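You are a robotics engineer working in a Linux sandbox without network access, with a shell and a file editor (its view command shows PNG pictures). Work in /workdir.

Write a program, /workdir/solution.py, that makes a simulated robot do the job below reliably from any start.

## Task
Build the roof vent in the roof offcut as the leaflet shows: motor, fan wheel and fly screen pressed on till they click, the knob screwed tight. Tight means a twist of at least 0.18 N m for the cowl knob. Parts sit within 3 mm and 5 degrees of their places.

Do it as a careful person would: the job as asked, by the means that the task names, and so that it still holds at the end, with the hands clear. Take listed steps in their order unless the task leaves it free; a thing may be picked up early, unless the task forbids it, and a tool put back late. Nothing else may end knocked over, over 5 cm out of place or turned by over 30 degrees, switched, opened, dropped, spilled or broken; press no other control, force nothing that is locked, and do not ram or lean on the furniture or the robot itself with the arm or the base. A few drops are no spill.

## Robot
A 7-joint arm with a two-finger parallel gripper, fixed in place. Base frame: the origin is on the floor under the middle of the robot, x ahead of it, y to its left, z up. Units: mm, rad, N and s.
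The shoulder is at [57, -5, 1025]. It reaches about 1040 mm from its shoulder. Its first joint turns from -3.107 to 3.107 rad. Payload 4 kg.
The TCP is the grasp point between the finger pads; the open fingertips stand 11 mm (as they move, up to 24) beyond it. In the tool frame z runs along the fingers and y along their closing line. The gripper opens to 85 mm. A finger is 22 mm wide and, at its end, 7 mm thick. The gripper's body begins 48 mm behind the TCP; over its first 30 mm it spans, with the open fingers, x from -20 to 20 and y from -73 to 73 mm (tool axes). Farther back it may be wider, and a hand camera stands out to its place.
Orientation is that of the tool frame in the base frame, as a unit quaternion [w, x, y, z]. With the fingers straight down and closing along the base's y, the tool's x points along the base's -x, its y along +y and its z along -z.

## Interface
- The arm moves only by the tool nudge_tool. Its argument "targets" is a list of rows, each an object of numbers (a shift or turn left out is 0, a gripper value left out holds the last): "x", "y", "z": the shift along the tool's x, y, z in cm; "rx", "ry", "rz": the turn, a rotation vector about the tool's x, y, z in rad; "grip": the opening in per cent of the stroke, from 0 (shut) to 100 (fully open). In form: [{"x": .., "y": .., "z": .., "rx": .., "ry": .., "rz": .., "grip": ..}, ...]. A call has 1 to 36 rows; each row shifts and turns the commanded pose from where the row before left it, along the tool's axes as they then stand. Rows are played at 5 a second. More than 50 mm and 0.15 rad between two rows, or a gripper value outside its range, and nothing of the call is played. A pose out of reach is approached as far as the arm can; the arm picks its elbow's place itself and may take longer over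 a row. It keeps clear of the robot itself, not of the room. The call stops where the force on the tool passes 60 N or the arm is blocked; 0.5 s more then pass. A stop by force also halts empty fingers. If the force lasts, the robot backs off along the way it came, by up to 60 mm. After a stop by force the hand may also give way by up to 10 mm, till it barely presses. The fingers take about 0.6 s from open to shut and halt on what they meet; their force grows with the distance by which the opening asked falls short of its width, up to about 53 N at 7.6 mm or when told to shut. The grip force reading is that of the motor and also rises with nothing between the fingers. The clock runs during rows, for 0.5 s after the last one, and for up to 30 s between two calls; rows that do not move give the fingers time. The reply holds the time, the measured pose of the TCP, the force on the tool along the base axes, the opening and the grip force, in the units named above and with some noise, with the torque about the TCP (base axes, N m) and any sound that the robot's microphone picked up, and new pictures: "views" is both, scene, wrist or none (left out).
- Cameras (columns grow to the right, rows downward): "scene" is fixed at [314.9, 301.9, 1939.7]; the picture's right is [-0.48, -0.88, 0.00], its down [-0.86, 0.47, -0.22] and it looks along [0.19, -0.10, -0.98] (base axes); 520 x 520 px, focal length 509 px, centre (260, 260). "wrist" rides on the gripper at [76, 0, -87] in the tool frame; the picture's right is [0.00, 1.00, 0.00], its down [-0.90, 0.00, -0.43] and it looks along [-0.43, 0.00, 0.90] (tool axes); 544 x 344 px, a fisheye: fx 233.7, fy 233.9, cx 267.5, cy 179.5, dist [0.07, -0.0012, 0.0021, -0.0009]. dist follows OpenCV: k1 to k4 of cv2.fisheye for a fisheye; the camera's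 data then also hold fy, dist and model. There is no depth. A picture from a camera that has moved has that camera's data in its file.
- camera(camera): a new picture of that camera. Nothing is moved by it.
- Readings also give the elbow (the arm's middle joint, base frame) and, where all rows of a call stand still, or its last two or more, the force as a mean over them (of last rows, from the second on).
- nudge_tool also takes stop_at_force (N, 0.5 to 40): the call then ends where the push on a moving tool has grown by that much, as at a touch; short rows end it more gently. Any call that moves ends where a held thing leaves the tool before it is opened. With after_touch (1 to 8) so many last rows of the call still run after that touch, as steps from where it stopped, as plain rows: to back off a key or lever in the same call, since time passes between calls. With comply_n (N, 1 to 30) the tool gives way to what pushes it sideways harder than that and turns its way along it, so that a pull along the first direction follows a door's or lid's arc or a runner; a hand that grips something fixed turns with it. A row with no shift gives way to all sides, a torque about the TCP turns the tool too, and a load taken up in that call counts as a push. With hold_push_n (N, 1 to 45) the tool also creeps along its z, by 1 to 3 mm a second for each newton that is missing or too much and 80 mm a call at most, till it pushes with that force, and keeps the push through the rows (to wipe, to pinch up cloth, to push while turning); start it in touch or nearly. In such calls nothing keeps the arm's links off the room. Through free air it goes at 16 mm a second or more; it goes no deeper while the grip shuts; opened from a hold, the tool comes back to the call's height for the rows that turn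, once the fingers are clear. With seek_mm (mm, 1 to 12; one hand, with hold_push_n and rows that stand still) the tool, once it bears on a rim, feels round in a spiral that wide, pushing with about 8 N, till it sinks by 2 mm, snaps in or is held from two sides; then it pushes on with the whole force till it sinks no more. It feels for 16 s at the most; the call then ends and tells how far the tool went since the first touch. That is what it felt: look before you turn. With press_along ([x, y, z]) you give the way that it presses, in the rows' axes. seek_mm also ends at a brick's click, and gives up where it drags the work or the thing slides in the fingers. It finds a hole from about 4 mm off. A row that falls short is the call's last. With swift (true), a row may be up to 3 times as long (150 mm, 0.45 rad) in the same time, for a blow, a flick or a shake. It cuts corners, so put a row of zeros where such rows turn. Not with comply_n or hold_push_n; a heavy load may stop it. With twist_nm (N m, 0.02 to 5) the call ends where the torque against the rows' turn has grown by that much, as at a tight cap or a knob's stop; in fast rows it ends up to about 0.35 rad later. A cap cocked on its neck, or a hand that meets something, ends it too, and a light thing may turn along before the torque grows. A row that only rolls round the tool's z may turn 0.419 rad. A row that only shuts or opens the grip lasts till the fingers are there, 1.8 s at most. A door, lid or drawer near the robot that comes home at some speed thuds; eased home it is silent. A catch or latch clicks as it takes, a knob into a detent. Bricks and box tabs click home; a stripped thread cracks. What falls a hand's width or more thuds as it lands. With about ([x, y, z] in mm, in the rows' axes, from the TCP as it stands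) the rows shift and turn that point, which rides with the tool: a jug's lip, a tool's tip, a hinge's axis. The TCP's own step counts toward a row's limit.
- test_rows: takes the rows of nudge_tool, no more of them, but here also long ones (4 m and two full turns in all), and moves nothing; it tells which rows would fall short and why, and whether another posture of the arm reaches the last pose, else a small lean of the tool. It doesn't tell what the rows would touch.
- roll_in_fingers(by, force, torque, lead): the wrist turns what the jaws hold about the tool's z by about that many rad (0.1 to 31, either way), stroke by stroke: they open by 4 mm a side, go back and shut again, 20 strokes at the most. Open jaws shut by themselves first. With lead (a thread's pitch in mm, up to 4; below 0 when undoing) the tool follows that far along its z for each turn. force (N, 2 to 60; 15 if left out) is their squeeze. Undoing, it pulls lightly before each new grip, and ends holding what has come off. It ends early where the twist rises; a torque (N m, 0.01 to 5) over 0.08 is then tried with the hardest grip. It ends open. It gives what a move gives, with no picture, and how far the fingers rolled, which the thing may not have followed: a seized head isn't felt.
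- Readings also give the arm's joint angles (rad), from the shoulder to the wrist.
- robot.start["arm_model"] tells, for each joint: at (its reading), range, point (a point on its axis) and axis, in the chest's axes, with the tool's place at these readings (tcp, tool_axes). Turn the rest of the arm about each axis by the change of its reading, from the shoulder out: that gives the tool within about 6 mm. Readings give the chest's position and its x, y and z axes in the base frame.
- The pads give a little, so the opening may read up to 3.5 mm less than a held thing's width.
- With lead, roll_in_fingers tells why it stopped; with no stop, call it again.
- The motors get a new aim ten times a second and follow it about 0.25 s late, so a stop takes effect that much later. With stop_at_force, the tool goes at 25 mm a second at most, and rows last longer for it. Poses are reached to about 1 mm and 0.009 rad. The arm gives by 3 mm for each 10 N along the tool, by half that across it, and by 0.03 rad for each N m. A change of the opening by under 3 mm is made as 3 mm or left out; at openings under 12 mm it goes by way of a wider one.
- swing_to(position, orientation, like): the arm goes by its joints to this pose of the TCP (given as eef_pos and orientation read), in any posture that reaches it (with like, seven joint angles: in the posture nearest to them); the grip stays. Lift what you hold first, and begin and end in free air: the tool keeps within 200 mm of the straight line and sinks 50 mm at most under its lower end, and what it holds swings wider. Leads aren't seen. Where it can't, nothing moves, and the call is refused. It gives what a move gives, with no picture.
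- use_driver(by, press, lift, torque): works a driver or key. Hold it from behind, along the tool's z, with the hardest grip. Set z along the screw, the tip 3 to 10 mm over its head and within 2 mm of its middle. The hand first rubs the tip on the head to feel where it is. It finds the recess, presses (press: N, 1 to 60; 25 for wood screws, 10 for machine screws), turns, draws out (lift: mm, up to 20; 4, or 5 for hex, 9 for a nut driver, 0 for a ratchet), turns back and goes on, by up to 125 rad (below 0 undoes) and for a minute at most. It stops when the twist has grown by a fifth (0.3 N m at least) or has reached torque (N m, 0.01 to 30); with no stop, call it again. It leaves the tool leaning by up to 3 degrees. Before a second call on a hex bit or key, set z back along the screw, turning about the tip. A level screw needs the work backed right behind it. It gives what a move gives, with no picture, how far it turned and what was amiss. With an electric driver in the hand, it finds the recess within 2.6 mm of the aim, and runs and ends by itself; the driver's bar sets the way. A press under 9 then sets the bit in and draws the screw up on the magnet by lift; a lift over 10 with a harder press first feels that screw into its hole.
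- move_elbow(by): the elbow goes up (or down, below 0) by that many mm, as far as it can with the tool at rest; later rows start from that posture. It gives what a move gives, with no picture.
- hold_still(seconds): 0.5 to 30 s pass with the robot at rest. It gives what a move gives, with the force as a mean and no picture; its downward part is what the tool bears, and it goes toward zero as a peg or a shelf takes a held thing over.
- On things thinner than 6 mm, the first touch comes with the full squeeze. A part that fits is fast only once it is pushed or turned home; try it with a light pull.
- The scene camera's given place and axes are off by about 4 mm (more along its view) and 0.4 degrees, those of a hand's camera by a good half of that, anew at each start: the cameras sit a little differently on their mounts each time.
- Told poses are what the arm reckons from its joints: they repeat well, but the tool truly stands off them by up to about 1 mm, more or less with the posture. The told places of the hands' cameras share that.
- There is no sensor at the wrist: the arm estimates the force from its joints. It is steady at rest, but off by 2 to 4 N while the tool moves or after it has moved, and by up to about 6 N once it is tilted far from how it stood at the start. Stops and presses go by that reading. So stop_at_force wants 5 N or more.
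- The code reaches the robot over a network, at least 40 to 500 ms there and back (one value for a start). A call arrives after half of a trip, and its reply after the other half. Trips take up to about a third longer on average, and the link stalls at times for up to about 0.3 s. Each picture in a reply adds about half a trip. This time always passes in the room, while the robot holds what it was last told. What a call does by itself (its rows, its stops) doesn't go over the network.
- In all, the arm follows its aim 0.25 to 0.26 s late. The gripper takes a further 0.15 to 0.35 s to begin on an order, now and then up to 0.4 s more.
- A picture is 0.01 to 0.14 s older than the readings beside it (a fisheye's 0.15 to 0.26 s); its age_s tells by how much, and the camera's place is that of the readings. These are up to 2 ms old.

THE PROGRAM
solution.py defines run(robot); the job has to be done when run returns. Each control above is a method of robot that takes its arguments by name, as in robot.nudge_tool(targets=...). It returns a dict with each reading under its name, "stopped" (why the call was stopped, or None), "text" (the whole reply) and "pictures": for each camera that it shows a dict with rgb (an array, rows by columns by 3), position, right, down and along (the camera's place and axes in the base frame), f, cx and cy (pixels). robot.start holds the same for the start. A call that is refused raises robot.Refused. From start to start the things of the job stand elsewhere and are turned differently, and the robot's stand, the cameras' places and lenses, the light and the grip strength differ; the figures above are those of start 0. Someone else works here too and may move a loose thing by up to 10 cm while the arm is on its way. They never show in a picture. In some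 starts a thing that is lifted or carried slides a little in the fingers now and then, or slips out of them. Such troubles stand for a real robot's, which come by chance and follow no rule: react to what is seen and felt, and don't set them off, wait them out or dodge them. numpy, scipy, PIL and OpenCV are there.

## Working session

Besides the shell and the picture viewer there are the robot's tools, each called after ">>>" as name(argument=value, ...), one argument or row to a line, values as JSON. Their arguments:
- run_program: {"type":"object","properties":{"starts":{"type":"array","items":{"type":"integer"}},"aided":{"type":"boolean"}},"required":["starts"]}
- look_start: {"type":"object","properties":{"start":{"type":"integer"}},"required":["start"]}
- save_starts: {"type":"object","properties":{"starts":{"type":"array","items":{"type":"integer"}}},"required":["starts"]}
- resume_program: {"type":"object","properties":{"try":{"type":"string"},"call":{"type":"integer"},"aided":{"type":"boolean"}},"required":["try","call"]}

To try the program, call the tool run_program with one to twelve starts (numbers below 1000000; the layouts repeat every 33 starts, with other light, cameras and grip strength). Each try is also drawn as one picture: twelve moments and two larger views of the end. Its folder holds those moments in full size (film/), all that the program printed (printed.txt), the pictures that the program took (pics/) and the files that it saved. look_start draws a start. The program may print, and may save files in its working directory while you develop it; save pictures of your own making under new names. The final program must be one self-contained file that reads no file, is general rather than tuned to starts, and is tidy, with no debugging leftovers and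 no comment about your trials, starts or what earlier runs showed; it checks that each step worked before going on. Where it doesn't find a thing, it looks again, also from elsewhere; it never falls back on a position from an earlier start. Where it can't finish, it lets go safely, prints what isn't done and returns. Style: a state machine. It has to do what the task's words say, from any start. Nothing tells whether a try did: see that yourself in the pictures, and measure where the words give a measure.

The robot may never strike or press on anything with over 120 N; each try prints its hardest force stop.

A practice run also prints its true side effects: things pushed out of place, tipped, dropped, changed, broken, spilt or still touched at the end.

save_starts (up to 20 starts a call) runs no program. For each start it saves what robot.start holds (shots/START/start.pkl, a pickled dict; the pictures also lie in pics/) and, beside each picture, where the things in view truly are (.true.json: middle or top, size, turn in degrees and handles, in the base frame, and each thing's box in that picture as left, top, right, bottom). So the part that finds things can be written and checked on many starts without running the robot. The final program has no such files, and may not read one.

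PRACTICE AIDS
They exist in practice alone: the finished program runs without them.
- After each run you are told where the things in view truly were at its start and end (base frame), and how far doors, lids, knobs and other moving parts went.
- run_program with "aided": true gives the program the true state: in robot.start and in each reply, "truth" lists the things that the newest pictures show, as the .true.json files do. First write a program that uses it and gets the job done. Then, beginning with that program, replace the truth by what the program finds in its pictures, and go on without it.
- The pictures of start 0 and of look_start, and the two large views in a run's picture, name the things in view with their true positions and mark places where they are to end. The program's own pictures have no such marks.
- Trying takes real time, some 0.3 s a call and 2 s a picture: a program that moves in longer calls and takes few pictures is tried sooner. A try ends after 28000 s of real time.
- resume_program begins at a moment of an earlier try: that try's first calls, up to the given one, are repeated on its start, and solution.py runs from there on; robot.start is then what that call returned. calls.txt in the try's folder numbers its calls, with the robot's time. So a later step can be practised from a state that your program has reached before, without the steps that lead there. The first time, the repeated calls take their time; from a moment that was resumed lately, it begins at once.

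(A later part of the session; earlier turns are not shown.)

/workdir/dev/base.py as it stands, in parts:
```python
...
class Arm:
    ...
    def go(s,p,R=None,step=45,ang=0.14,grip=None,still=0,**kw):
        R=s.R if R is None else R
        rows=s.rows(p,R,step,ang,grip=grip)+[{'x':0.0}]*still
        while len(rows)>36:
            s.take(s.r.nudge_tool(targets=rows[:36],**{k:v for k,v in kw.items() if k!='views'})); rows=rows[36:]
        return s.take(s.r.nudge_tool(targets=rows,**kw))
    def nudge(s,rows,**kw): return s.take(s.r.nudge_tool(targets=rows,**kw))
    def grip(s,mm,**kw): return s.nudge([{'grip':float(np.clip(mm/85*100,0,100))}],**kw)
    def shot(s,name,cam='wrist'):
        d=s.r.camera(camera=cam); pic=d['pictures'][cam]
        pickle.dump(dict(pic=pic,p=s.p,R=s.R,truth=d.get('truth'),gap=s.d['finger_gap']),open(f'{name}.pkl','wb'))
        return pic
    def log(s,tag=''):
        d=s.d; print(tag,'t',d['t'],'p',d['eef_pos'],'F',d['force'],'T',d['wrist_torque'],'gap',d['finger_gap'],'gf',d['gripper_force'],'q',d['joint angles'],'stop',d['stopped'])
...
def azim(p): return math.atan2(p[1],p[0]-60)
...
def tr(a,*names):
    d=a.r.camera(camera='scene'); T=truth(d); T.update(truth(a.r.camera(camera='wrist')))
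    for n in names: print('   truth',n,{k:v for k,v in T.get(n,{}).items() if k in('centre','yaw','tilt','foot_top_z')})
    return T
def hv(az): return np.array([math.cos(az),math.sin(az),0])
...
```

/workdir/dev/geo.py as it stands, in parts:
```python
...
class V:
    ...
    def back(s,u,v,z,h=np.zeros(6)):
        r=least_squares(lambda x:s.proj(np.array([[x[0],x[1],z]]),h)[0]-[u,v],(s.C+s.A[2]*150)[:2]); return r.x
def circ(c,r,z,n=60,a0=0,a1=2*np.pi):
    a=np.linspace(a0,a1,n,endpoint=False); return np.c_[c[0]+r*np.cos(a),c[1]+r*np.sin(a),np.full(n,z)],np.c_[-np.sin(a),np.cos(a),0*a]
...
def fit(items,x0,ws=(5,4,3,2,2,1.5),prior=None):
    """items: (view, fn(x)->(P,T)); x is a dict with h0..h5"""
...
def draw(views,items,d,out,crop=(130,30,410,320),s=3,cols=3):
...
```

```bash
cd /workdir; R=runs/010_start0; sed 's/ q \[.*\] stop/ stop/; s/the force on the tool changed.*got//' $R/printed.txt | cut -c1-320 | grep -v -E "settle|^(elbow|chest|orient|eef_pos|t:|finger_gap|gripper_force|joint angles|force:|wrist_t)"
```

```text
  ## t 135.0 ["stopped in row 14: "] gap 28.1
  ## t 137.7 ['mean force: [-2.02, -1.23, 12.73]'] gap 28.1
hold 15 t 137.7 p [665.4, 200.5, 926.2] F [-2.0, -1.3, 14.5] T [0.14, 0.02, 0.27] gap 28.1 gf 52.5 stop None
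  ## t 140.3 ['mean force: [-4.74, -2.52, 23.06]'] gap 28.1
hold 25 t 140.3 p [665.8, 200.9, 926.1] F [-5.2, -2.7, 24.9] T [0.1, 0.09, 0.28] gap 28.1 gf 52.7 stop None
  ## t 143.0 ['mean force: [-5.17, -2.38, 29.84]'] gap 27.6
hold 32 t 143.0 p [666.8, 201.2, 924.1] F [-4.8, -2.7, 31.2] T [0.19, -0.02, 0.26] gap 27.6 gf 53.0 stop None
  ## t 145.7 ['mean force: [-6.03, -2.97, 36.6]'] gap 27.6
hold 38 t 145.7 p [666.8, 201.3, 923.8] F [-6.0, -2.8, 37.4] T [0.06, 0.18, 0.22] gap 27.6 gf 53.0 stop None
  ## t 148.3 ['mean force: [-8.01, -3.78, 43.5]'] gap 27.6
hold 45 t 148.3 p [666.8, 201.5, 923.8] F [-8.1, -3.8, 44.0] T [0.03, 0.26, 0.21] gap 27.6 gf 52.7 stop None
   truth motor {'centre': [666.0, 201.0, 908.0], 'yaw': -180.0, 'tilt': 1, 'foot_top_z': [887.0, 930.0]}
   truth body {'centre': [666.0, 200.0, 908.0], 'yaw': 0.0, 'tilt': 0, 'foot_top_z': [882.0, 934.0]}
  ## t 151.5 ['mean force: [0.17, -0.54, 9.41]'] gap 27.6
hold 2 t 151.5 p [665.4, 200.7, 925.0] F [2.3, 0.1, 0.8] T [0.3, -0.16, 0.21] gap 27.6 gf 52.9 stop None
up t 152.4 p [665.0, 200.3, 925.9] F [3.3, 0.2, -1.1] T [0.28, -0.12, 0.15] gap 27.6 gf 52.9 stop None
up t 153.3 p [665.0, 200.4, 928.3] F [0.4, -0.3, -2.6] T [0.18, -0.12, 0.03] gap 27.6 gf 53.0 stop None
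   truth motor {'centre': [664.0, 200.0, 913.0], 'yaw': -179.0, 'tilt': 2, 'foot_top_z': [892.0, 935.0]}
   truth body {'centre': [664.0, 199.0, 908.0], 'yaw': 0.0, 'tilt': 0, 'foot_top_z': [882.0, 934.0]}
dn t 154.7 p [665.2, 200.2, 925.2] F [0.4, -0.4, -0.3] T [0.09, -0.02, 0.13] gap 27.6 gf 52.7 stop None
  ## t 156.0 ['mean force: [-0.11, -0.65, -0.26]'] gap 45.2
open t 156.0 p [664.8, 200.3, 924.4] F [-0.1, -0.8, -0.9] T [0.13, 0.02, 0.12] gap 45.2 gf 0.2 stop None
up t 157.5 p [664.4, 200.2, 984.0] F [-1.1, -0.9, 0.2] T [0.24, -0.14, 0.16] gap 45.2 gf 0.1 stop None
   truth motor {'centre': [664.0, 199.0, 909.0], 'yaw': -179.0, 'tilt': 0, 'foot_top_z': [888.0, 930.0]}
  ## t 165.8 ['mean force: [-0.67, -0.01, -0.36]'] gap 22.1
gripped t 165.8 p [491.9, 47.8, 885.4] F [-0.7, 0.0, -0.4] T [0.13, 0.03, -0.01] gap 22.1 gf 52.3 stop None
   truth motor {'centre': [664.0, 199.0, 909.0], 'yaw': -179.0, 'tilt': 0, 'foot_top_z': [888.0, 930.0]}
   truth wheel {'centre': [669.0, 198.0, 944.0], 'yaw': -168.0, 'tilt': 0, 'foot_top_z': [932.0, 955.0]}
  ## t 173.4 ["stopped in row 5: "] gap 22.1
touch [667.8 198.6 965.7] t 173.4 p [667.8, 198.2, 965.5] F [-0.9, -0.7, -0.9] T [0.26, 0.01, 0.12] gap 22.1 gf 52.6 stop stopped in row 5: 
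   truth motor {'centre': [664.0, 200.0, 909.0], 'yaw': -179.0, 'tilt': 0, 'foot_top_z': [888.0, 930.0]}
   truth wheel {'centre': [668.0, 198.0, 941.0], 'yaw': -168.0, 'tilt': 0, 'foot_top_z': [930.0, 953.0]}
  ## t 185.2 ['mean force: [-0.96, -0.21, 6.85]', 'the tool went since the first touch: [-5.0, 2.4, -8.7]', 'stopped in row 5: it sank and bears again, or is held from two sides; the commanded pose is now the measured one'] gap 22.1
seek t 185.2 p [663.1, 200.6, 956.8] F [-1.0, 0.7, 0.4] T [0.0, -0.1, 0.12] gap 22.1 gf 52.2 stop stopped in row 5: it sank and bears again, or is held from two sides; the commanded pose is now the measured one
mean force: [-0.96, -0.21, 6.85]
joints allow a turn about the tool's z of: [3.142, -3.491]
the tool went since the first touch: [-5.0, 2.4, -8.7]
stopped in row 5: it sank and bears again, or is held from two sides; the commanded pose is now the measured one
   truth motor {'centre': [664.0, 200.0, 909.0], 'yaw': -172.0, 'tilt': 1, 'foot_top_z': [888.0, 931.0]}
   truth wheel {'centre': [664.0, 200.0, 933.0], 'yaw': -168.0, 'tilt': 1, 'foot_top_z': [921.0, 944.0]}
  ## t 188.4 ['mean force: [-1.6, 0.1, 12.85]'] gap 22.1
hold 15 t 188.4 p [664.0, 201.3, 956.3] F [-0.9, 0.3, 14.6] T [0.03, -0.07, 0.14] gap 22.1 gf 52.3 stop None
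  ## t 191.0 ['mean force: [-3.0, -0.78, 23.08]', 'heard: snap'] gap 22.1
hold 25 t 191.0 p [665.4, 201.6, 954.8] F [-3.0, -1.3, 24.5] T [-0.06, 0.05, 0.2] gap 22.1 gf 53.0 stop None
   truth motor {'centre': [666.0, 201.0, 909.0], 'yaw': -172.0, 'tilt': 2, 'foot_top_z': [887.0, 930.0]}
   truth wheel {'centre': [666.0, 201.0, 931.0], 'yaw': -168.0, 'tilt': 2, 'foot_top_z': [918.0, 943.0]}
```

```bash
cd /workdir; cat > dev/ex8.py <<'EOF'
def run(robot):
    a=Arm(robot); O=np.array([665,200,890.])-[0.2,-0.1,0]
    a.grip(38); a.go(a.p+20*Z,step=15); a.grip(13); a.log('narrow'); a.shot('n0'); a.go(a.p-15*Z,step=2,stop_at_force=6); a.log('touch'); a.shot('n1'); p0=a.p.copy()
    rad=hv(azim(a.p)); k=0
    for i in range(20):
        F=np.array(a.d['force']); lat=np.r_[F[:2]+[0.7,0.3],0]*0.3-(a.p-p0)*[1,1,0]*0.5
        e=a.R.T@(-2.5*Z+lat)/10
        a.nudge([dict(x=e[0],y=e[1],z=e[2])]); print(i,lat.round(2),a.p,a.d['force'],a.d['wrist_torque'],a.d['finger_gap'],a.d['orientation'])
        if 'heard' in a.d['text'] or a.d['force'][2]>50: break
    T=tr(a,'motor','body')
    a.nudge([{'x':0}]*10,hold_push_n=2); a.log('hold 2')
    a.go(a.p+30*Z); tr(a,'motor','body')
EOF
cat dev/base.py dev/ex8.py > solution.py
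```

```text
(no output)
```

>>> resume_program(
  try="runs/007_start0",
  call=115,
  aided=true,
)

```text
start 0: the program ran to its end; ended at 155 s after 22 calls; force stops 0; side effects: none; picture: runs/011_start0/film.png
truly, at the start (base frame, mm): square seal middle [538.0, 534.0, 854.0], turned -139.0 degrees; vent body middle [730.0, 446.0, 876.0], turned -4.0 degrees; vent cowl middle [700.0, -50.0, 870.0], turned -90.0 degrees; fan motor middle [500.0, 353.0, 864.0], turned -106.0 degrees; fan wheel middle [492.0, 48.0, 861.0], turned -179.0 degrees; fly screen middle [464.0, -100.0, 886.0], turned 158.0 degrees; cowl knob middle [670.0, -170.0, 859.0], turned 87.0 degrees
truly, at the end (base frame, mm): vent body middle [665.0, 200.0, 908.0], turned 0.0 degrees; vent cowl middle [700.0, -50.0, 870.0], turned -90.0 degrees; fan motor middle [665.0, 200.0, 908.0], turned 179.0 degrees; fan wheel middle [492.0, 48.0, 861.0], turned -179.0 degrees; fly screen middle [464.0, -100.0, 886.0], turned 158.0 degrees; cowl knob middle [670.0, -170.0, 859.0], turned 87.0 degrees; roof offcut middle [665.0, 200.0, 870.0], turned -90.0 degrees; vent leaflet middle [897.0, 130.0, 983.0], turned -90.0 degrees
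 -0.75]'] gap 38.5
  ## t 138.6 ['mean force: [-0.62, -0.98, 0.28]'] gap 13.3
narrow t 138.6 p [664.2, 200.3, 946.5] F [-0.6, -1.0, 0.4] T [0.22, -0.02, -0.07] gap 13.3 gf 0.0 q [0.197, 0.913, -0.358, 0.789, 0.281, 1.48, -0.157] stop None
  ## t 141.0 ["stopped in row 7: the force on the tool changed by as much as was asked; the commanded pose now lies on the row's line, as far along as the tool got"] gap 13.5
touch t 141.0 p [664.4, 200.4, 941.8] F [-0.6, -0.3, 0.6] T [0.13, 0.04, 0.16] gap 13.5 gf 0.4 q [0.197, 0.915, -0.354, 0.798, 0.279, 1.47, -0.157] stop stopped in row 7: the force on the tool changed by as much as was asked; the commanded pose now lies on the row's line, as far along as the tool got
0 [0.03 0.   0.  ] [664.4 200.5 941.8] [-0.9, -0.4, 3.8] [0.13, 0.06, 0.16] 13.5 [0.0, 0.989, 0.145, -0.001]
1 [-0.06 -0.08  0.  ] [664.3 200.4 941.7] [-0.4, 0.2, 6.1] [0.17, 0.05, 0.15] 13.5 [0.0, 0.989, 0.145, 0.0]
2 [0.14 0.15 0.  ] [664.5 200.5 941.7] [-1.4, -0.6, 8.6] [0.12, 0.11, 0.14] 13.5 [0.0, 0.989, 0.145, 0.0]
3 [-0.26 -0.14  0.  ] [664.7 200.4 941.6] [-1.6, -0.3, 12.3] [0.14, 0.14, 0.15] 13.5 [0.0, 0.989, 0.145, 0.002]
4 [-0.42  0.    0.  ] [664.6 200.5 941.6] [-1.6, -0.9, 14.6] [0.12, 0.13, 0.15] 13.5 [-0.001, 0.989, 0.145, 0.003]
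5 [-0.37 -0.23  0.  ] [664.5 200.5 941.5] [-1.7, -0.3, 18.0] [0.14, 0.16, 0.14] 13.5 [-0.001, 0.989, 0.145, 0.005]
6 [-0.35 -0.05  0.  ] [664.5 200.4 941.5] [-2.0, -0.6, 20.5] [0.12, 0.17, 0.16] 13.5 [-0.001, 0.989, 0.145, 0.006]
7 [-0.44 -0.09  0.  ] [664.6 200.5 941.4] [-2.9, -0.8, 24.2] [0.1, 0.2, 0.15] 13.5 [-0.001, 0.989, 0.145, 0.006]
8 [-0.76 -0.2   0.  ] [664.2 200.4 941.3] [-2.0, -0.3, 26.6] [0.14, 0.04, 0.14] 13.5 [-0.001, 0.989, 0.145, 0.009]
  ## t 150.0 ['heard: snap'] gap 13.5
9 [-0.29  0.    0.  ] [664.1 200.4 940.7] [-1.8, -0.4, 29.2] [0.07, 0.1, 0.13] 13.5 [-0.001, 0.989, 0.145, 0.01]
   truth motor {'centre': [665.0, 200.0, 908.0], 'yaw': 179.0, 'tilt': 0, 'foot_top_z': [887.0, 929.0]}
   truth body {'centre': [665.0, 200.0, 908.0], 'yaw': 0.0, 'tilt': 0, 'foot_top_z': [882.0, 934.0]}
  ## t 153.2 ['mean force: [1.09, 0.63, 6.24]'] gap 13.5
hold 2 t 153.2 p [661.9, 199.3, 940.6] F [-0.1, 1.0, 2.3] T [0.3, -0.01, 0.05] gap 13.5 gf 0.2 q [0.194, 0.904, -0.351, 0.824, 0.274, 1.45, -0.157] stop None
   truth motor {'centre': [665.0, 200.0, 908.0], 'yaw': 179.0, 'tilt': 0, 'foot_top_z': [887.0, 929.0]}
   truth body {'centre': [665.0, 200.0, 908.0], 'yaw': 0.0, 'tilt': 0, 'foot_top_z': [882.0, 934.0]}
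```

```bash
cd /workdir; cat > /tmp/g3.py <<'EOF'
import sys; sys.path.insert(0,'dev'); from geo import *
import geo
A='runs/003_start0/';B='runs/004_start0/';C='runs/007_start0/'
h=dict(h0=-.73,h1=.22,h2=1.62,h3=-.46,h4=-.39,h5=.34); pr={k:0.01 for k in h}
def show(d): print({k:round(float(v),2) for k,v in d.items() if k not in h})
w=[V(A+f'wheel{i}.pkl') for i in (0,1,2,3)]+[V(B+f'wheel{i}.pkl') for i in range(2)]; it=[]
def blades(d,v):
    c=np.array([[d['r0'],-d['w0'],d['zc']-d['k0']],[d['r1'],-d['w1'],d['zc']-d['k1']],[d['r2'],0,d['zc']],[d['r1'],d['w1'],d['zc']+d['k1']],[d['r0'],d['w0'],d['zc']+d['k0']]])
    P=[];T=[]
    for i,ts in enumerate([np.linspace(.25,.9,5),[.3,.7],[.3,.7],np.linspace(.1,.75,5)]):
        for t in ts: P.append(c[i]*(1-t)+c[i+1]*t); T.append((c[i+1]-c[i])/np.linalg.norm(c[i+1]-c[i]))
    P=np.array(P);T=np.array(T); Rs=[Rot.from_rotvec([0,0,d['a']+k*np.pi/3]).as_matrix() for k in range(6)]
    return np.vstack([P@R.T for R in Rs])+[d['x'],d['y'],850],np.vstack([T@R.T for R in Rs])
for v in w: it.append((v,blades))
for sg in (1,-1):
    d=fit(it,dict(h,x=491,y=48.2,a=0.02,r0=10,w0=4.5,k0=2*sg,r1=44.5,w1=11,k1=4*sg,r2=46,zc=6),prior=dict(pr,r0=.01),ws=(4,3,2,2,1.5)); show(d)
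    if sg==1: d1=d
    draw([w[i] for i in (1,4,5)],it,d,f'/tmp/a{sg}.png',s=3,crop=(180,70,360,250))
m=[V(C+f'm{i}.pkl') for i in (6,7)]; it=[]
for v in m:
    it.append((v,lambda d,v:circ([d['x'],d['y']],d['r'],d['z'],30)))
    it.append((v,lambda d,v:circ([d['x'],d['y']],d['rb'],d['z']+1,12)))
geo.fingermask=lambda uv: uv[:,0]<0
d=fit(it,dict(h,x=500.5,y=450,r=14,z=880,rb=4.5),prior=pr,ws=(4,3,2,2,1.5)); show(d)
draw(m+[m[1]],it,d,'/tmp/a2.png',s=3,crop=(180,100,360,280))
cv2.imwrite('/tmp/a.png',np.vstack([cv2.imread(f'/tmp/a{i}.png') for i in (1,-1,2)]))
v=V(A+'motor0.pkl'); hh=np.array(list(h.values()))
for nm,(u,w_) in dict(tip=(163,662-480),boss=(205,673-480),canA=(232,617-480),canB=(203,728-480),capA=(330,647-480),endA=(348,652-480),endB=(322,762-480),capB=(298,754-480)).items():
    p=v.back(187+(u+.5)/3-.5,100+(w_+.5)/3-.5,864,hh)-[499.3,353.3]; y=np.radians(-106); print(nm,(p@[np.cos(y),np.sin(y)]+21).round(1),(p@[-np.sin(y),np.cos(y)]).round(1))
EOF
python3 /tmp/g3.py
```

```text
median res 0.17852133487744587
{'x': 490.93, 'y': 48.22, 'a': 0.01, 'r0': 10.0, 'w0': 4.83, 'k0': 1.63, 'r1': 42.74, 'w1': 11.22, 'k1': 3.92, 'r2': 45.74, 'zc': 6.23}
median res 0.1766383908769379
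{'x': 490.94, 'y': 48.22, 'a': 0.01, 'r0': 10.0, 'w0': 4.83, 'k0': 1.63, 'r1': 42.76, 'w1': 11.24, 'k1': 3.88, 'r2': 45.75, 'zc': 6.21}
median res 0.26386147493284123
{'x': 499.35, 'y': 450.69, 'r': 12.96, 'z': 879.36, 'rb': 5.29}
tip 42.3 -0.8
boss 32.4 -0.8
canA 30.0 -15.2
canB 29.4 12.8
capA 7.1 -14.5
endA 2.8 -14.5
endB -0.4 13.9
capB 5.8 13.4
```

View /tmp/a.png

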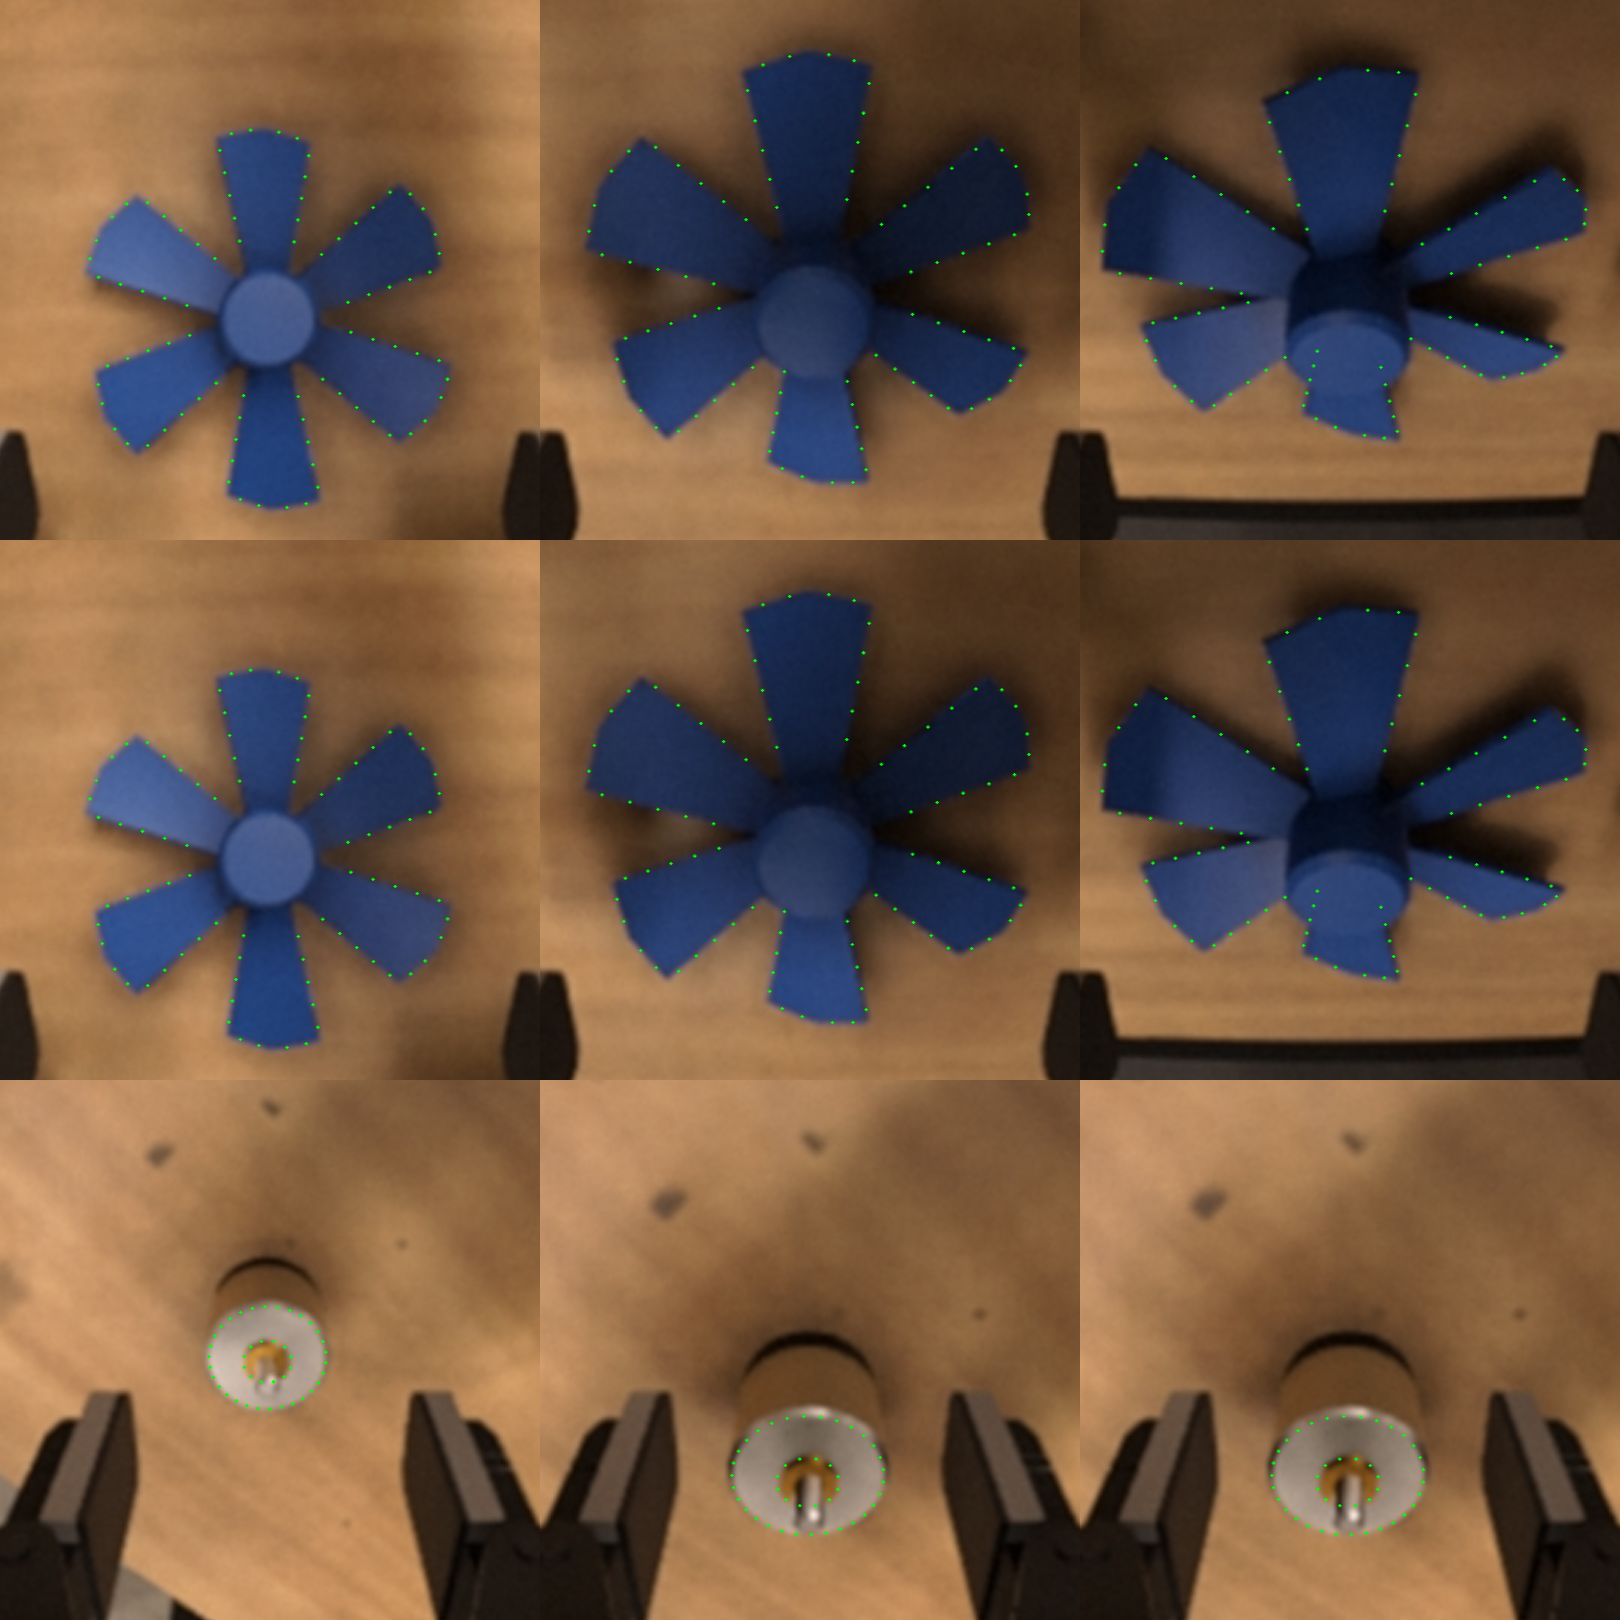

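>>> save_starts(
  starts=[33,34,35,36,37,38,39,40,41,42,43,44,45,46,47,48,49,50,51,52],
)

```text
shots/33: start.pkl, pics/000_scene.true.json, pics/000_wrist.true.json
shots/34: start.pkl, pics/000_scene.true.json, pics/000_wrist.true.json
shots/35: start.pkl, pics/000_scene.true.json, pics/000_wrist.true.json
shots/36: start.pkl, pics/000_scene.true.json, pics/000_wrist.true.json
shots/37: start.pkl, pics/000_scene.true.json, pics/000_wrist.true.json
shots/38: start.pkl, pics/000_scene.true.json, pics/000_wrist.true.json
shots/39: start.pkl, pics/000_scene.true.json, pics/000_wrist.true.json
shots/40: start.pkl, pics/000_scene.true.json, pics/000_wrist.true.json
shots/41: start.pkl, pics/000_scene.true.json, pics/000_wrist.true.json
shots/42: start.pkl, pics/000_scene.true.json, pics/000_wrist.true.json
shots/43: start.pkl, pics/000_scene.true.json, pics/000_wrist.true.json
shots/44: start.pkl, pics/000_scene.true.json, pics/000_wrist.true.json
shots/45: start.pkl, pics/000_scene.true.json, pics/000_wrist.true.json
shots/46: start.pkl, pics/000_scene.true.json, pics/000_wrist.true.json
shots/47: start.pkl, pics/000_scene.true.json, pics/000_wrist.true.json
shots/48: start.pkl, pics/000_scene.true.json, pics/000_wrist.true.json
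shots/49: start.pkl, pics/000_scene.true.json, pics/000_wrist.true.json
shots/50: start.pkl, pics/000_scene.true.json, pics/000_wrist.true.json
shots/51: start.pkl, pics/000_scene.true.json, pics/000_wrist.true.json
shots/52: start.pkl, pics/000_scene.true.json, pics/000_wrist.true.json
```

```bash
cd /workdir; ls; ls dev runs; cat dev/base.py; cat dev/geo.py
```

```text
dev
pics
runs
shots
solution.py
start0
dev:
base.py
ex1.py
ex2.py
ex3.py
ex4.py
ex5.py
ex6.py
ex7.py
ex8.py
geo.py
mont.py

runs:
003_start0
004_start0
005_start0
006_start0
007_start0
008_start0
009_start0
010_start0
011_start0
import math, pickle
import numpy as np, cv2
from scipy.spatial.transform import Rotation as Rot

def quat_R(q): return Rot.from_quat([q[1],q[2],q[3],q[0]]).as_matrix()
def R_quat(R):
    q=Rot.from_matrix(R).as_quat(); return [float(q[3]),float(q[0]),float(q[1]),float(q[2])]
def Rz(a): return Rot.from_rotvec([0,0,a]).as_matrix()
def down(yaw,pitch=0.0,roll=0.0):
    """yaw 0: camera on the -x side. pitch>0: fingers lean toward the heading."""
    return Rz(yaw)@Rot.from_rotvec([0,-pitch,0]).as_matrix()@Rot.from_rotvec([roll,0,0]).as_matrix()@np.diag([-1.,1,-1])
class Arm:
    def __init__(s,robot):
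        s.r=robot; s.take(robot.start); s.n=0
    def take(s,d):
        s.d=d; s.p=np.array(d['eef_pos'],float); s.R=quat_R(d['orientation'])
        x=[l for l in d['text'].split('\n') if not l.startswith(('t:','eef','orient','force:','wrist_t','finger_gap','gripper_f','joint','elbow','chest'))]
        if x: print('  ## t',d['t'],[l[:200] for l in x],'gap',d['finger_gap'])
        return d
    def rows(s,p,R,step=45,ang=0.14,p0=None,R0=None,grip=None):
        p0=s.p if p0 is None else p0; R0=s.R if R0 is None else R0
        d=np.asarray(p,float)-p0; rv=Rot.from_matrix(R0.T@R).as_rotvec()
        n=max(1,math.ceil(np.linalg.norm(d)/step),math.ceil(np.linalg.norm(rv)/ang))
        out=[]
        for i in range(n):
            Ri=R0@Rot.from_rotvec(rv*i/n).as_matrix(); e=Ri.T@d/n/10
            row=dict(x=float(e[0]),y=float(e[1]),z=float(e[2]),rx=float(rv[0]/n),ry=float(rv[1]/n),rz=float(rv[2]/n))
            if grip is not None: row['grip']=float(grip)
            out.append(row)
        return out
    def go(s,p,R=None,step=45,ang=0.14,grip=None,still=0,**kw):
        R=s.R if R is None else R
        rows=s.rows(p,R,step,ang,grip=grip)+[{'x':0.0}]*still
        while len(rows)>36:
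            s.take(s.r.nudge_tool(targets=rows[:36],**{k:v for k,v in kw.items() if k!='views'})); rows=rows[36:]
        return s.take(s.r.nudge_tool(targets=rows,**kw))
    def nudge(s,rows,**kw): return s.take(s.r.nudge_tool(targets=rows,**kw))
    def grip(s,mm,**kw): return s.nudge([{'grip':float(np.clip(mm/85*100,0,100))}],**kw)
    def shot(s,name,cam='wrist'):
        d=s.r.camera(camera=cam); pic=d['pictures'][cam]
        pickle.dump(dict(pic=pic,p=s.p,R=s.R,truth=d.get('truth'),gap=s.d['finger_gap']),open(f'{name}.pkl','wb'))
        return pic
    def log(s,tag=''):
        d=s.d; print(tag,'t',d['t'],'p',d['eef_pos'],'F',d['force'],'T',d['wrist_torque'],'gap',d['finger_gap'],'gf',d['gripper_force'],'q',d['joint angles'],'stop',d['stopped'])
CAM=np.array([76.,0,-87]); LOOK=np.array([-0.43,0,0.90])/np.hypot(.43,.9)
def look_pose(target,dist,R): return np.asarray(target,float)-R@(CAM+LOOK*dist)
def truth(d):
    t=d['truth']; t=t['things'] if isinstance(t,dict) else t
    return {x['name'].split()[-1]:x for x in t}

from scipy.optimize import least_squares
class Kin:
    def __init__(s,start):
        m=start['arm_model']; s.at=np.array(m['at']); s.rng=np.array(m['range']); c=np.array(start['chest position'])
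        A=np.array(start['chest axes']).T
        s.pt=np.array(m['point'])@A.T+c; s.ax=np.array(m['axis'])@A.T; s.ax/=np.linalg.norm(s.ax,axis=1)[:,None]
        s.tcp=A@np.array(m['tcp'])+c; s.R=A@np.array(m['tool_axes']).T
    def fk(s,q,full=False):
        Rs=Rot.from_rotvec(s.ax*(np.asarray(q)-s.at)[:,None]).as_matrix(); R=np.eye(3); t=np.zeros(3); P=[];A=[]
        for i in range(7):
            P.append(R@s.pt[i]+t); A.append(R@s.ax[i])
            t=t+R@(s.pt[i]-Rs[i]@s.pt[i]); R=R@Rs[i]
        return (R@s.tcp+t,R@s.R,np.array(P),np.array(A)) if full else (R@s.tcp+t,R@s.R)
    def ik(s,p,R,seed=None):
        w=p-R[:,2]*309.5; az=math.atan2(w[1],w[0]-60)
        best=None
        for q7 in ([0,-2,2] if seed is None else [None]):
          for q5 in ([0] if seed is not None else [0,1.2,-1.2]):
            q0=np.array([az,0.7,0,1.2,q5,1.2,q7]) if seed is None else np.clip(seed,s.rng[:,0]+.03,s.rng[:,1]-.03)
            def f(q):
                a,B=s.fk(q); return np.r_[a-p,200*Rot.from_matrix(B@R.T).as_rotvec(),0.5*q[2],0.05*q[4]]
            r=least_squares(f,q0,bounds=(s.rng[:,0]+.02,s.rng[:,1]-.02),max_nfev=60)
            if best is None or r.cost<best.cost: best=r
        return best.x,np.linalg.norm(best.fun[:6])
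def azim(p): return math.atan2(p[1],p[0]-60)
def pose(az,lean=0.0,spin=math.pi):
    """fingers lean by `lean` toward azimuth az; spin pi: the camera on the far side."""
    return Rz(az)@Rot.from_rotvec([0,-lean,0]).as_matrix()@Rz(spin)@np.diag([-1.,1,-1])
def swing(a,K,p,R):
    q,e=K.ik(np.array(p,float),R)
    if e>3: print('ik err',e,p)
    return a.take(a.r.swing_to(position=[float(x) for x in p],orientation=R_quat(R),like=[float(x) for x in q]))

def wrap(a,p=2*math.pi): return (a+p/2)%p-p/2
def settle(a,p,R,n=3,tol=0.25):
    for i in range(n):
        e=np.linalg.norm(a.p-p); ea=np.linalg.norm(Rot.from_matrix(a.R.T@R).as_rotvec())
        if e<tol and ea<0.002: break
        a.go(p,R,still=1); print('   settle',(a.p-p).round(2),Rot.from_matrix(a.R@R.T).as_rotvec().round(4))
def snd(a):
    return [l for l in a.d['text'].split('\n') if not l.startswith(('t:','eef','orient','force:','wrist_t','finger_gap','gripper_f','joint','elbow','chest'))]
def tr(a,*names):
    d=a.r.camera(camera='scene'); T=truth(d); T.update(truth(a.r.camera(camera='wrist')))
    for n in names: print('   truth',n,{k:v for k,v in T.get(n,{}).items() if k in('centre','yaw','tilt','foot_top_z')})
    return T
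def hv(az): return np.array([math.cos(az),math.sin(az),0])
Z=np.array([0,0,1.])
def travel(a,p,R,z=1010):
    a.go([a.p[0],a.p[1],max(a.p[2],z)]); a.go([p[0],p[1],max(z,p[2])],R); a.go(p,R,still=1)
import math,pickle,numpy as np,cv2
from scipy.spatial.transform import Rotation as Rot
from scipy.optimize import least_squares
from scipy.ndimage import map_coordinates
class V:
    def __init__(s,f):
        d=pickle.load(open(f,'rb')); s.d=d; s.pic=p=d['pic']; s.name=f
        s.C=np.array(p['position'],float); s.A=np.array([p['right'],p['down'],p['along']],float); s.rgb=p['rgb']
        s.im=cv2.GaussianBlur(p['rgb'].astype(np.float32),(0,0),0.6)
    def proj(s,P,h=np.zeros(6)):
        p=s.pic; X=((P-s.C)@s.A.T-h[:3])@Rot.from_rotvec(h[3:]/100).as_matrix()
        if 'dist' in p:
            r=np.hypot(X[:,0],X[:,1])+1e-9; t=np.arctan2(r,X[:,2]); k=p['dist']; t2=t*t
            g=t*(1+t2*(k[0]+t2*(k[1]+t2*(k[2]+t2*k[3]))))/r
            return np.c_[p['cx']+p['f']*g*X[:,0],p['cy']+p['fy']*g*X[:,1]]
        return np.c_[p['cx']-.5+p['f']*X[:,0]/X[:,2],p['cy']-.5+p['f']*X[:,1]/X[:,2]]
    def back(s,u,v,z,h=np.zeros(6)):
        r=least_squares(lambda x:s.proj(np.array([[x[0],x[1],z]]),h)[0]-[u,v],(s.C+s.A[2]*150)[:2]); return r.x
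def circ(c,r,z,n=60,a0=0,a1=2*np.pi):
    a=np.linspace(a0,a1,n,endpoint=False); return np.c_[c[0]+r*np.cos(a),c[1]+r*np.sin(a),np.full(n,z)],np.c_[-np.sin(a),np.cos(a),0*a]
def rect(c,yaw,a,b,z,n=14,m=0.85):
    t=np.linspace(-m,m,n); o=np.ones(n)
    P=np.r_[np.c_[a*o,b*t],np.c_[-a*t,b*o],np.c_[-a*o,-b*t],np.c_[a*t,-b*o]]; T=np.repeat([[0,1],[-1,0],[0,-1],[1,0]],n,0)
    R=np.array([[np.cos(yaw),-np.sin(yaw)],[np.sin(yaw),np.cos(yaw)]])
    return np.c_[P@R.T+c[:2],np.full(4*n,z)],np.c_[T@R.T,np.zeros(4*n)]
def fingermask(uv):
    du=abs(uv[:,0]-270); v=uv[:,1]
    return ((du>72)&(v>207))|(v>315)|(uv[:,0]<30)|(uv[:,0]>510)|(v<6)
def search(v,P,T,h,w):
    uv=v.proj(P,h); t=v.proj(P+T*.3,h)-uv; t/=np.linalg.norm(t,axis=1)[:,None]+1e-9; n=np.c_[t[:,1],-t[:,0]]
    s=np.arange(-w-1,w+1.01,0.5); prof=0
    for k in(-1,0,1):
        q=uv[:,None]+n[:,None]*s[None,:,None]+k*t[:,None]
        prof=prof+cv2.remap(v.im,q[...,0].astype(np.float32),q[...,1].astype(np.float32),cv2.INTER_CUBIC)/3
    g=np.linalg.norm(prof[:,2:]-prof[:,:-2],axis=2); s=s[1:-1]
    pk=(g[:,1:-1]>=g[:,2:])&(g[:,1:-1]>g[:,:-2]); sc=np.where(pk,g[:,1:-1]*np.exp(-(s[1:-1]/w)**2),0); i=sc.argmax(1)+1; r=np.arange(len(P))
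    a,b,c=g[r,i-1],g[r,i],g[r,i+1]; d=s[i]+0.25*(a-c)/np.minimum(a-2*b+c,-1e-6)
    ok=(sc.max(1)>4)&~fingermask(uv)
    return uv+n*d[:,None],n,ok
def fit(items,x0,ws=(5,4,3,2,2,1.5),prior=None):
    """items: (view, fn(x)->(P,T)); x is a dict with h0..h5"""
    keys=list(x0); x=np.array([x0[k] for k in keys],float); D=lambda x:dict(zip(keys,x)); H=lambda d:np.array([d[f'h{i}'] for i in range(6)])
    xi=x.copy(); pw=np.array([1/(prior or {}).get(k,30) for k in keys])
    for w in ws:
        d=D(x); ms=[search(v,*f(d,v),H(d),w) for v,f in items]
        def res(x):
            d=D(x); h=H(d); return np.concatenate([((v.proj(f(d,v)[0],h)-m)*n).sum(1)*ok for (v,f),(m,n,ok) in zip(items,ms)]+[(x-xi)*pw])
        r=least_squares(res,x,loss='cauchy',f_scale=0.5,max_nfev=8); x=r.x
    f=r.fun[r.fun!=0]; print('median res',np.median(abs(f)))
    return D(x)
def draw(views,items,d,out,crop=(130,30,410,320),s=3,cols=3):
    h=np.array([d[f'h{i}'] for i in range(6)]); ims=[]
    for v in views:
        im=cv2.resize(v.rgb[:,:,::-1],None,fx=s,fy=s,interpolation=cv2.INTER_CUBIC)
        for vv,f in items:
            if vv is v:
                for u in v.proj(f(d,v)[0],h):
                    if abs(u).max()<2000: cv2.circle(im,(int((u[0]+.5)*s*16-8),int((u[1]+.5)*s*16-8)),16,(0,255,0),-1,cv2.LINE_AA,4)
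        ims.append(im[crop[1]*s:crop[3]*s,crop[0]*s:crop[2]*s])
    while len(ims)%cols: ims.append(ims[0]*0)
    cv2.imwrite(out,np.vstack([np.hstack(ims[i:i+cols]) for i in range(0,len(ims),cols)]))
H0={f'h{i}':0. for i in range(6)}
```

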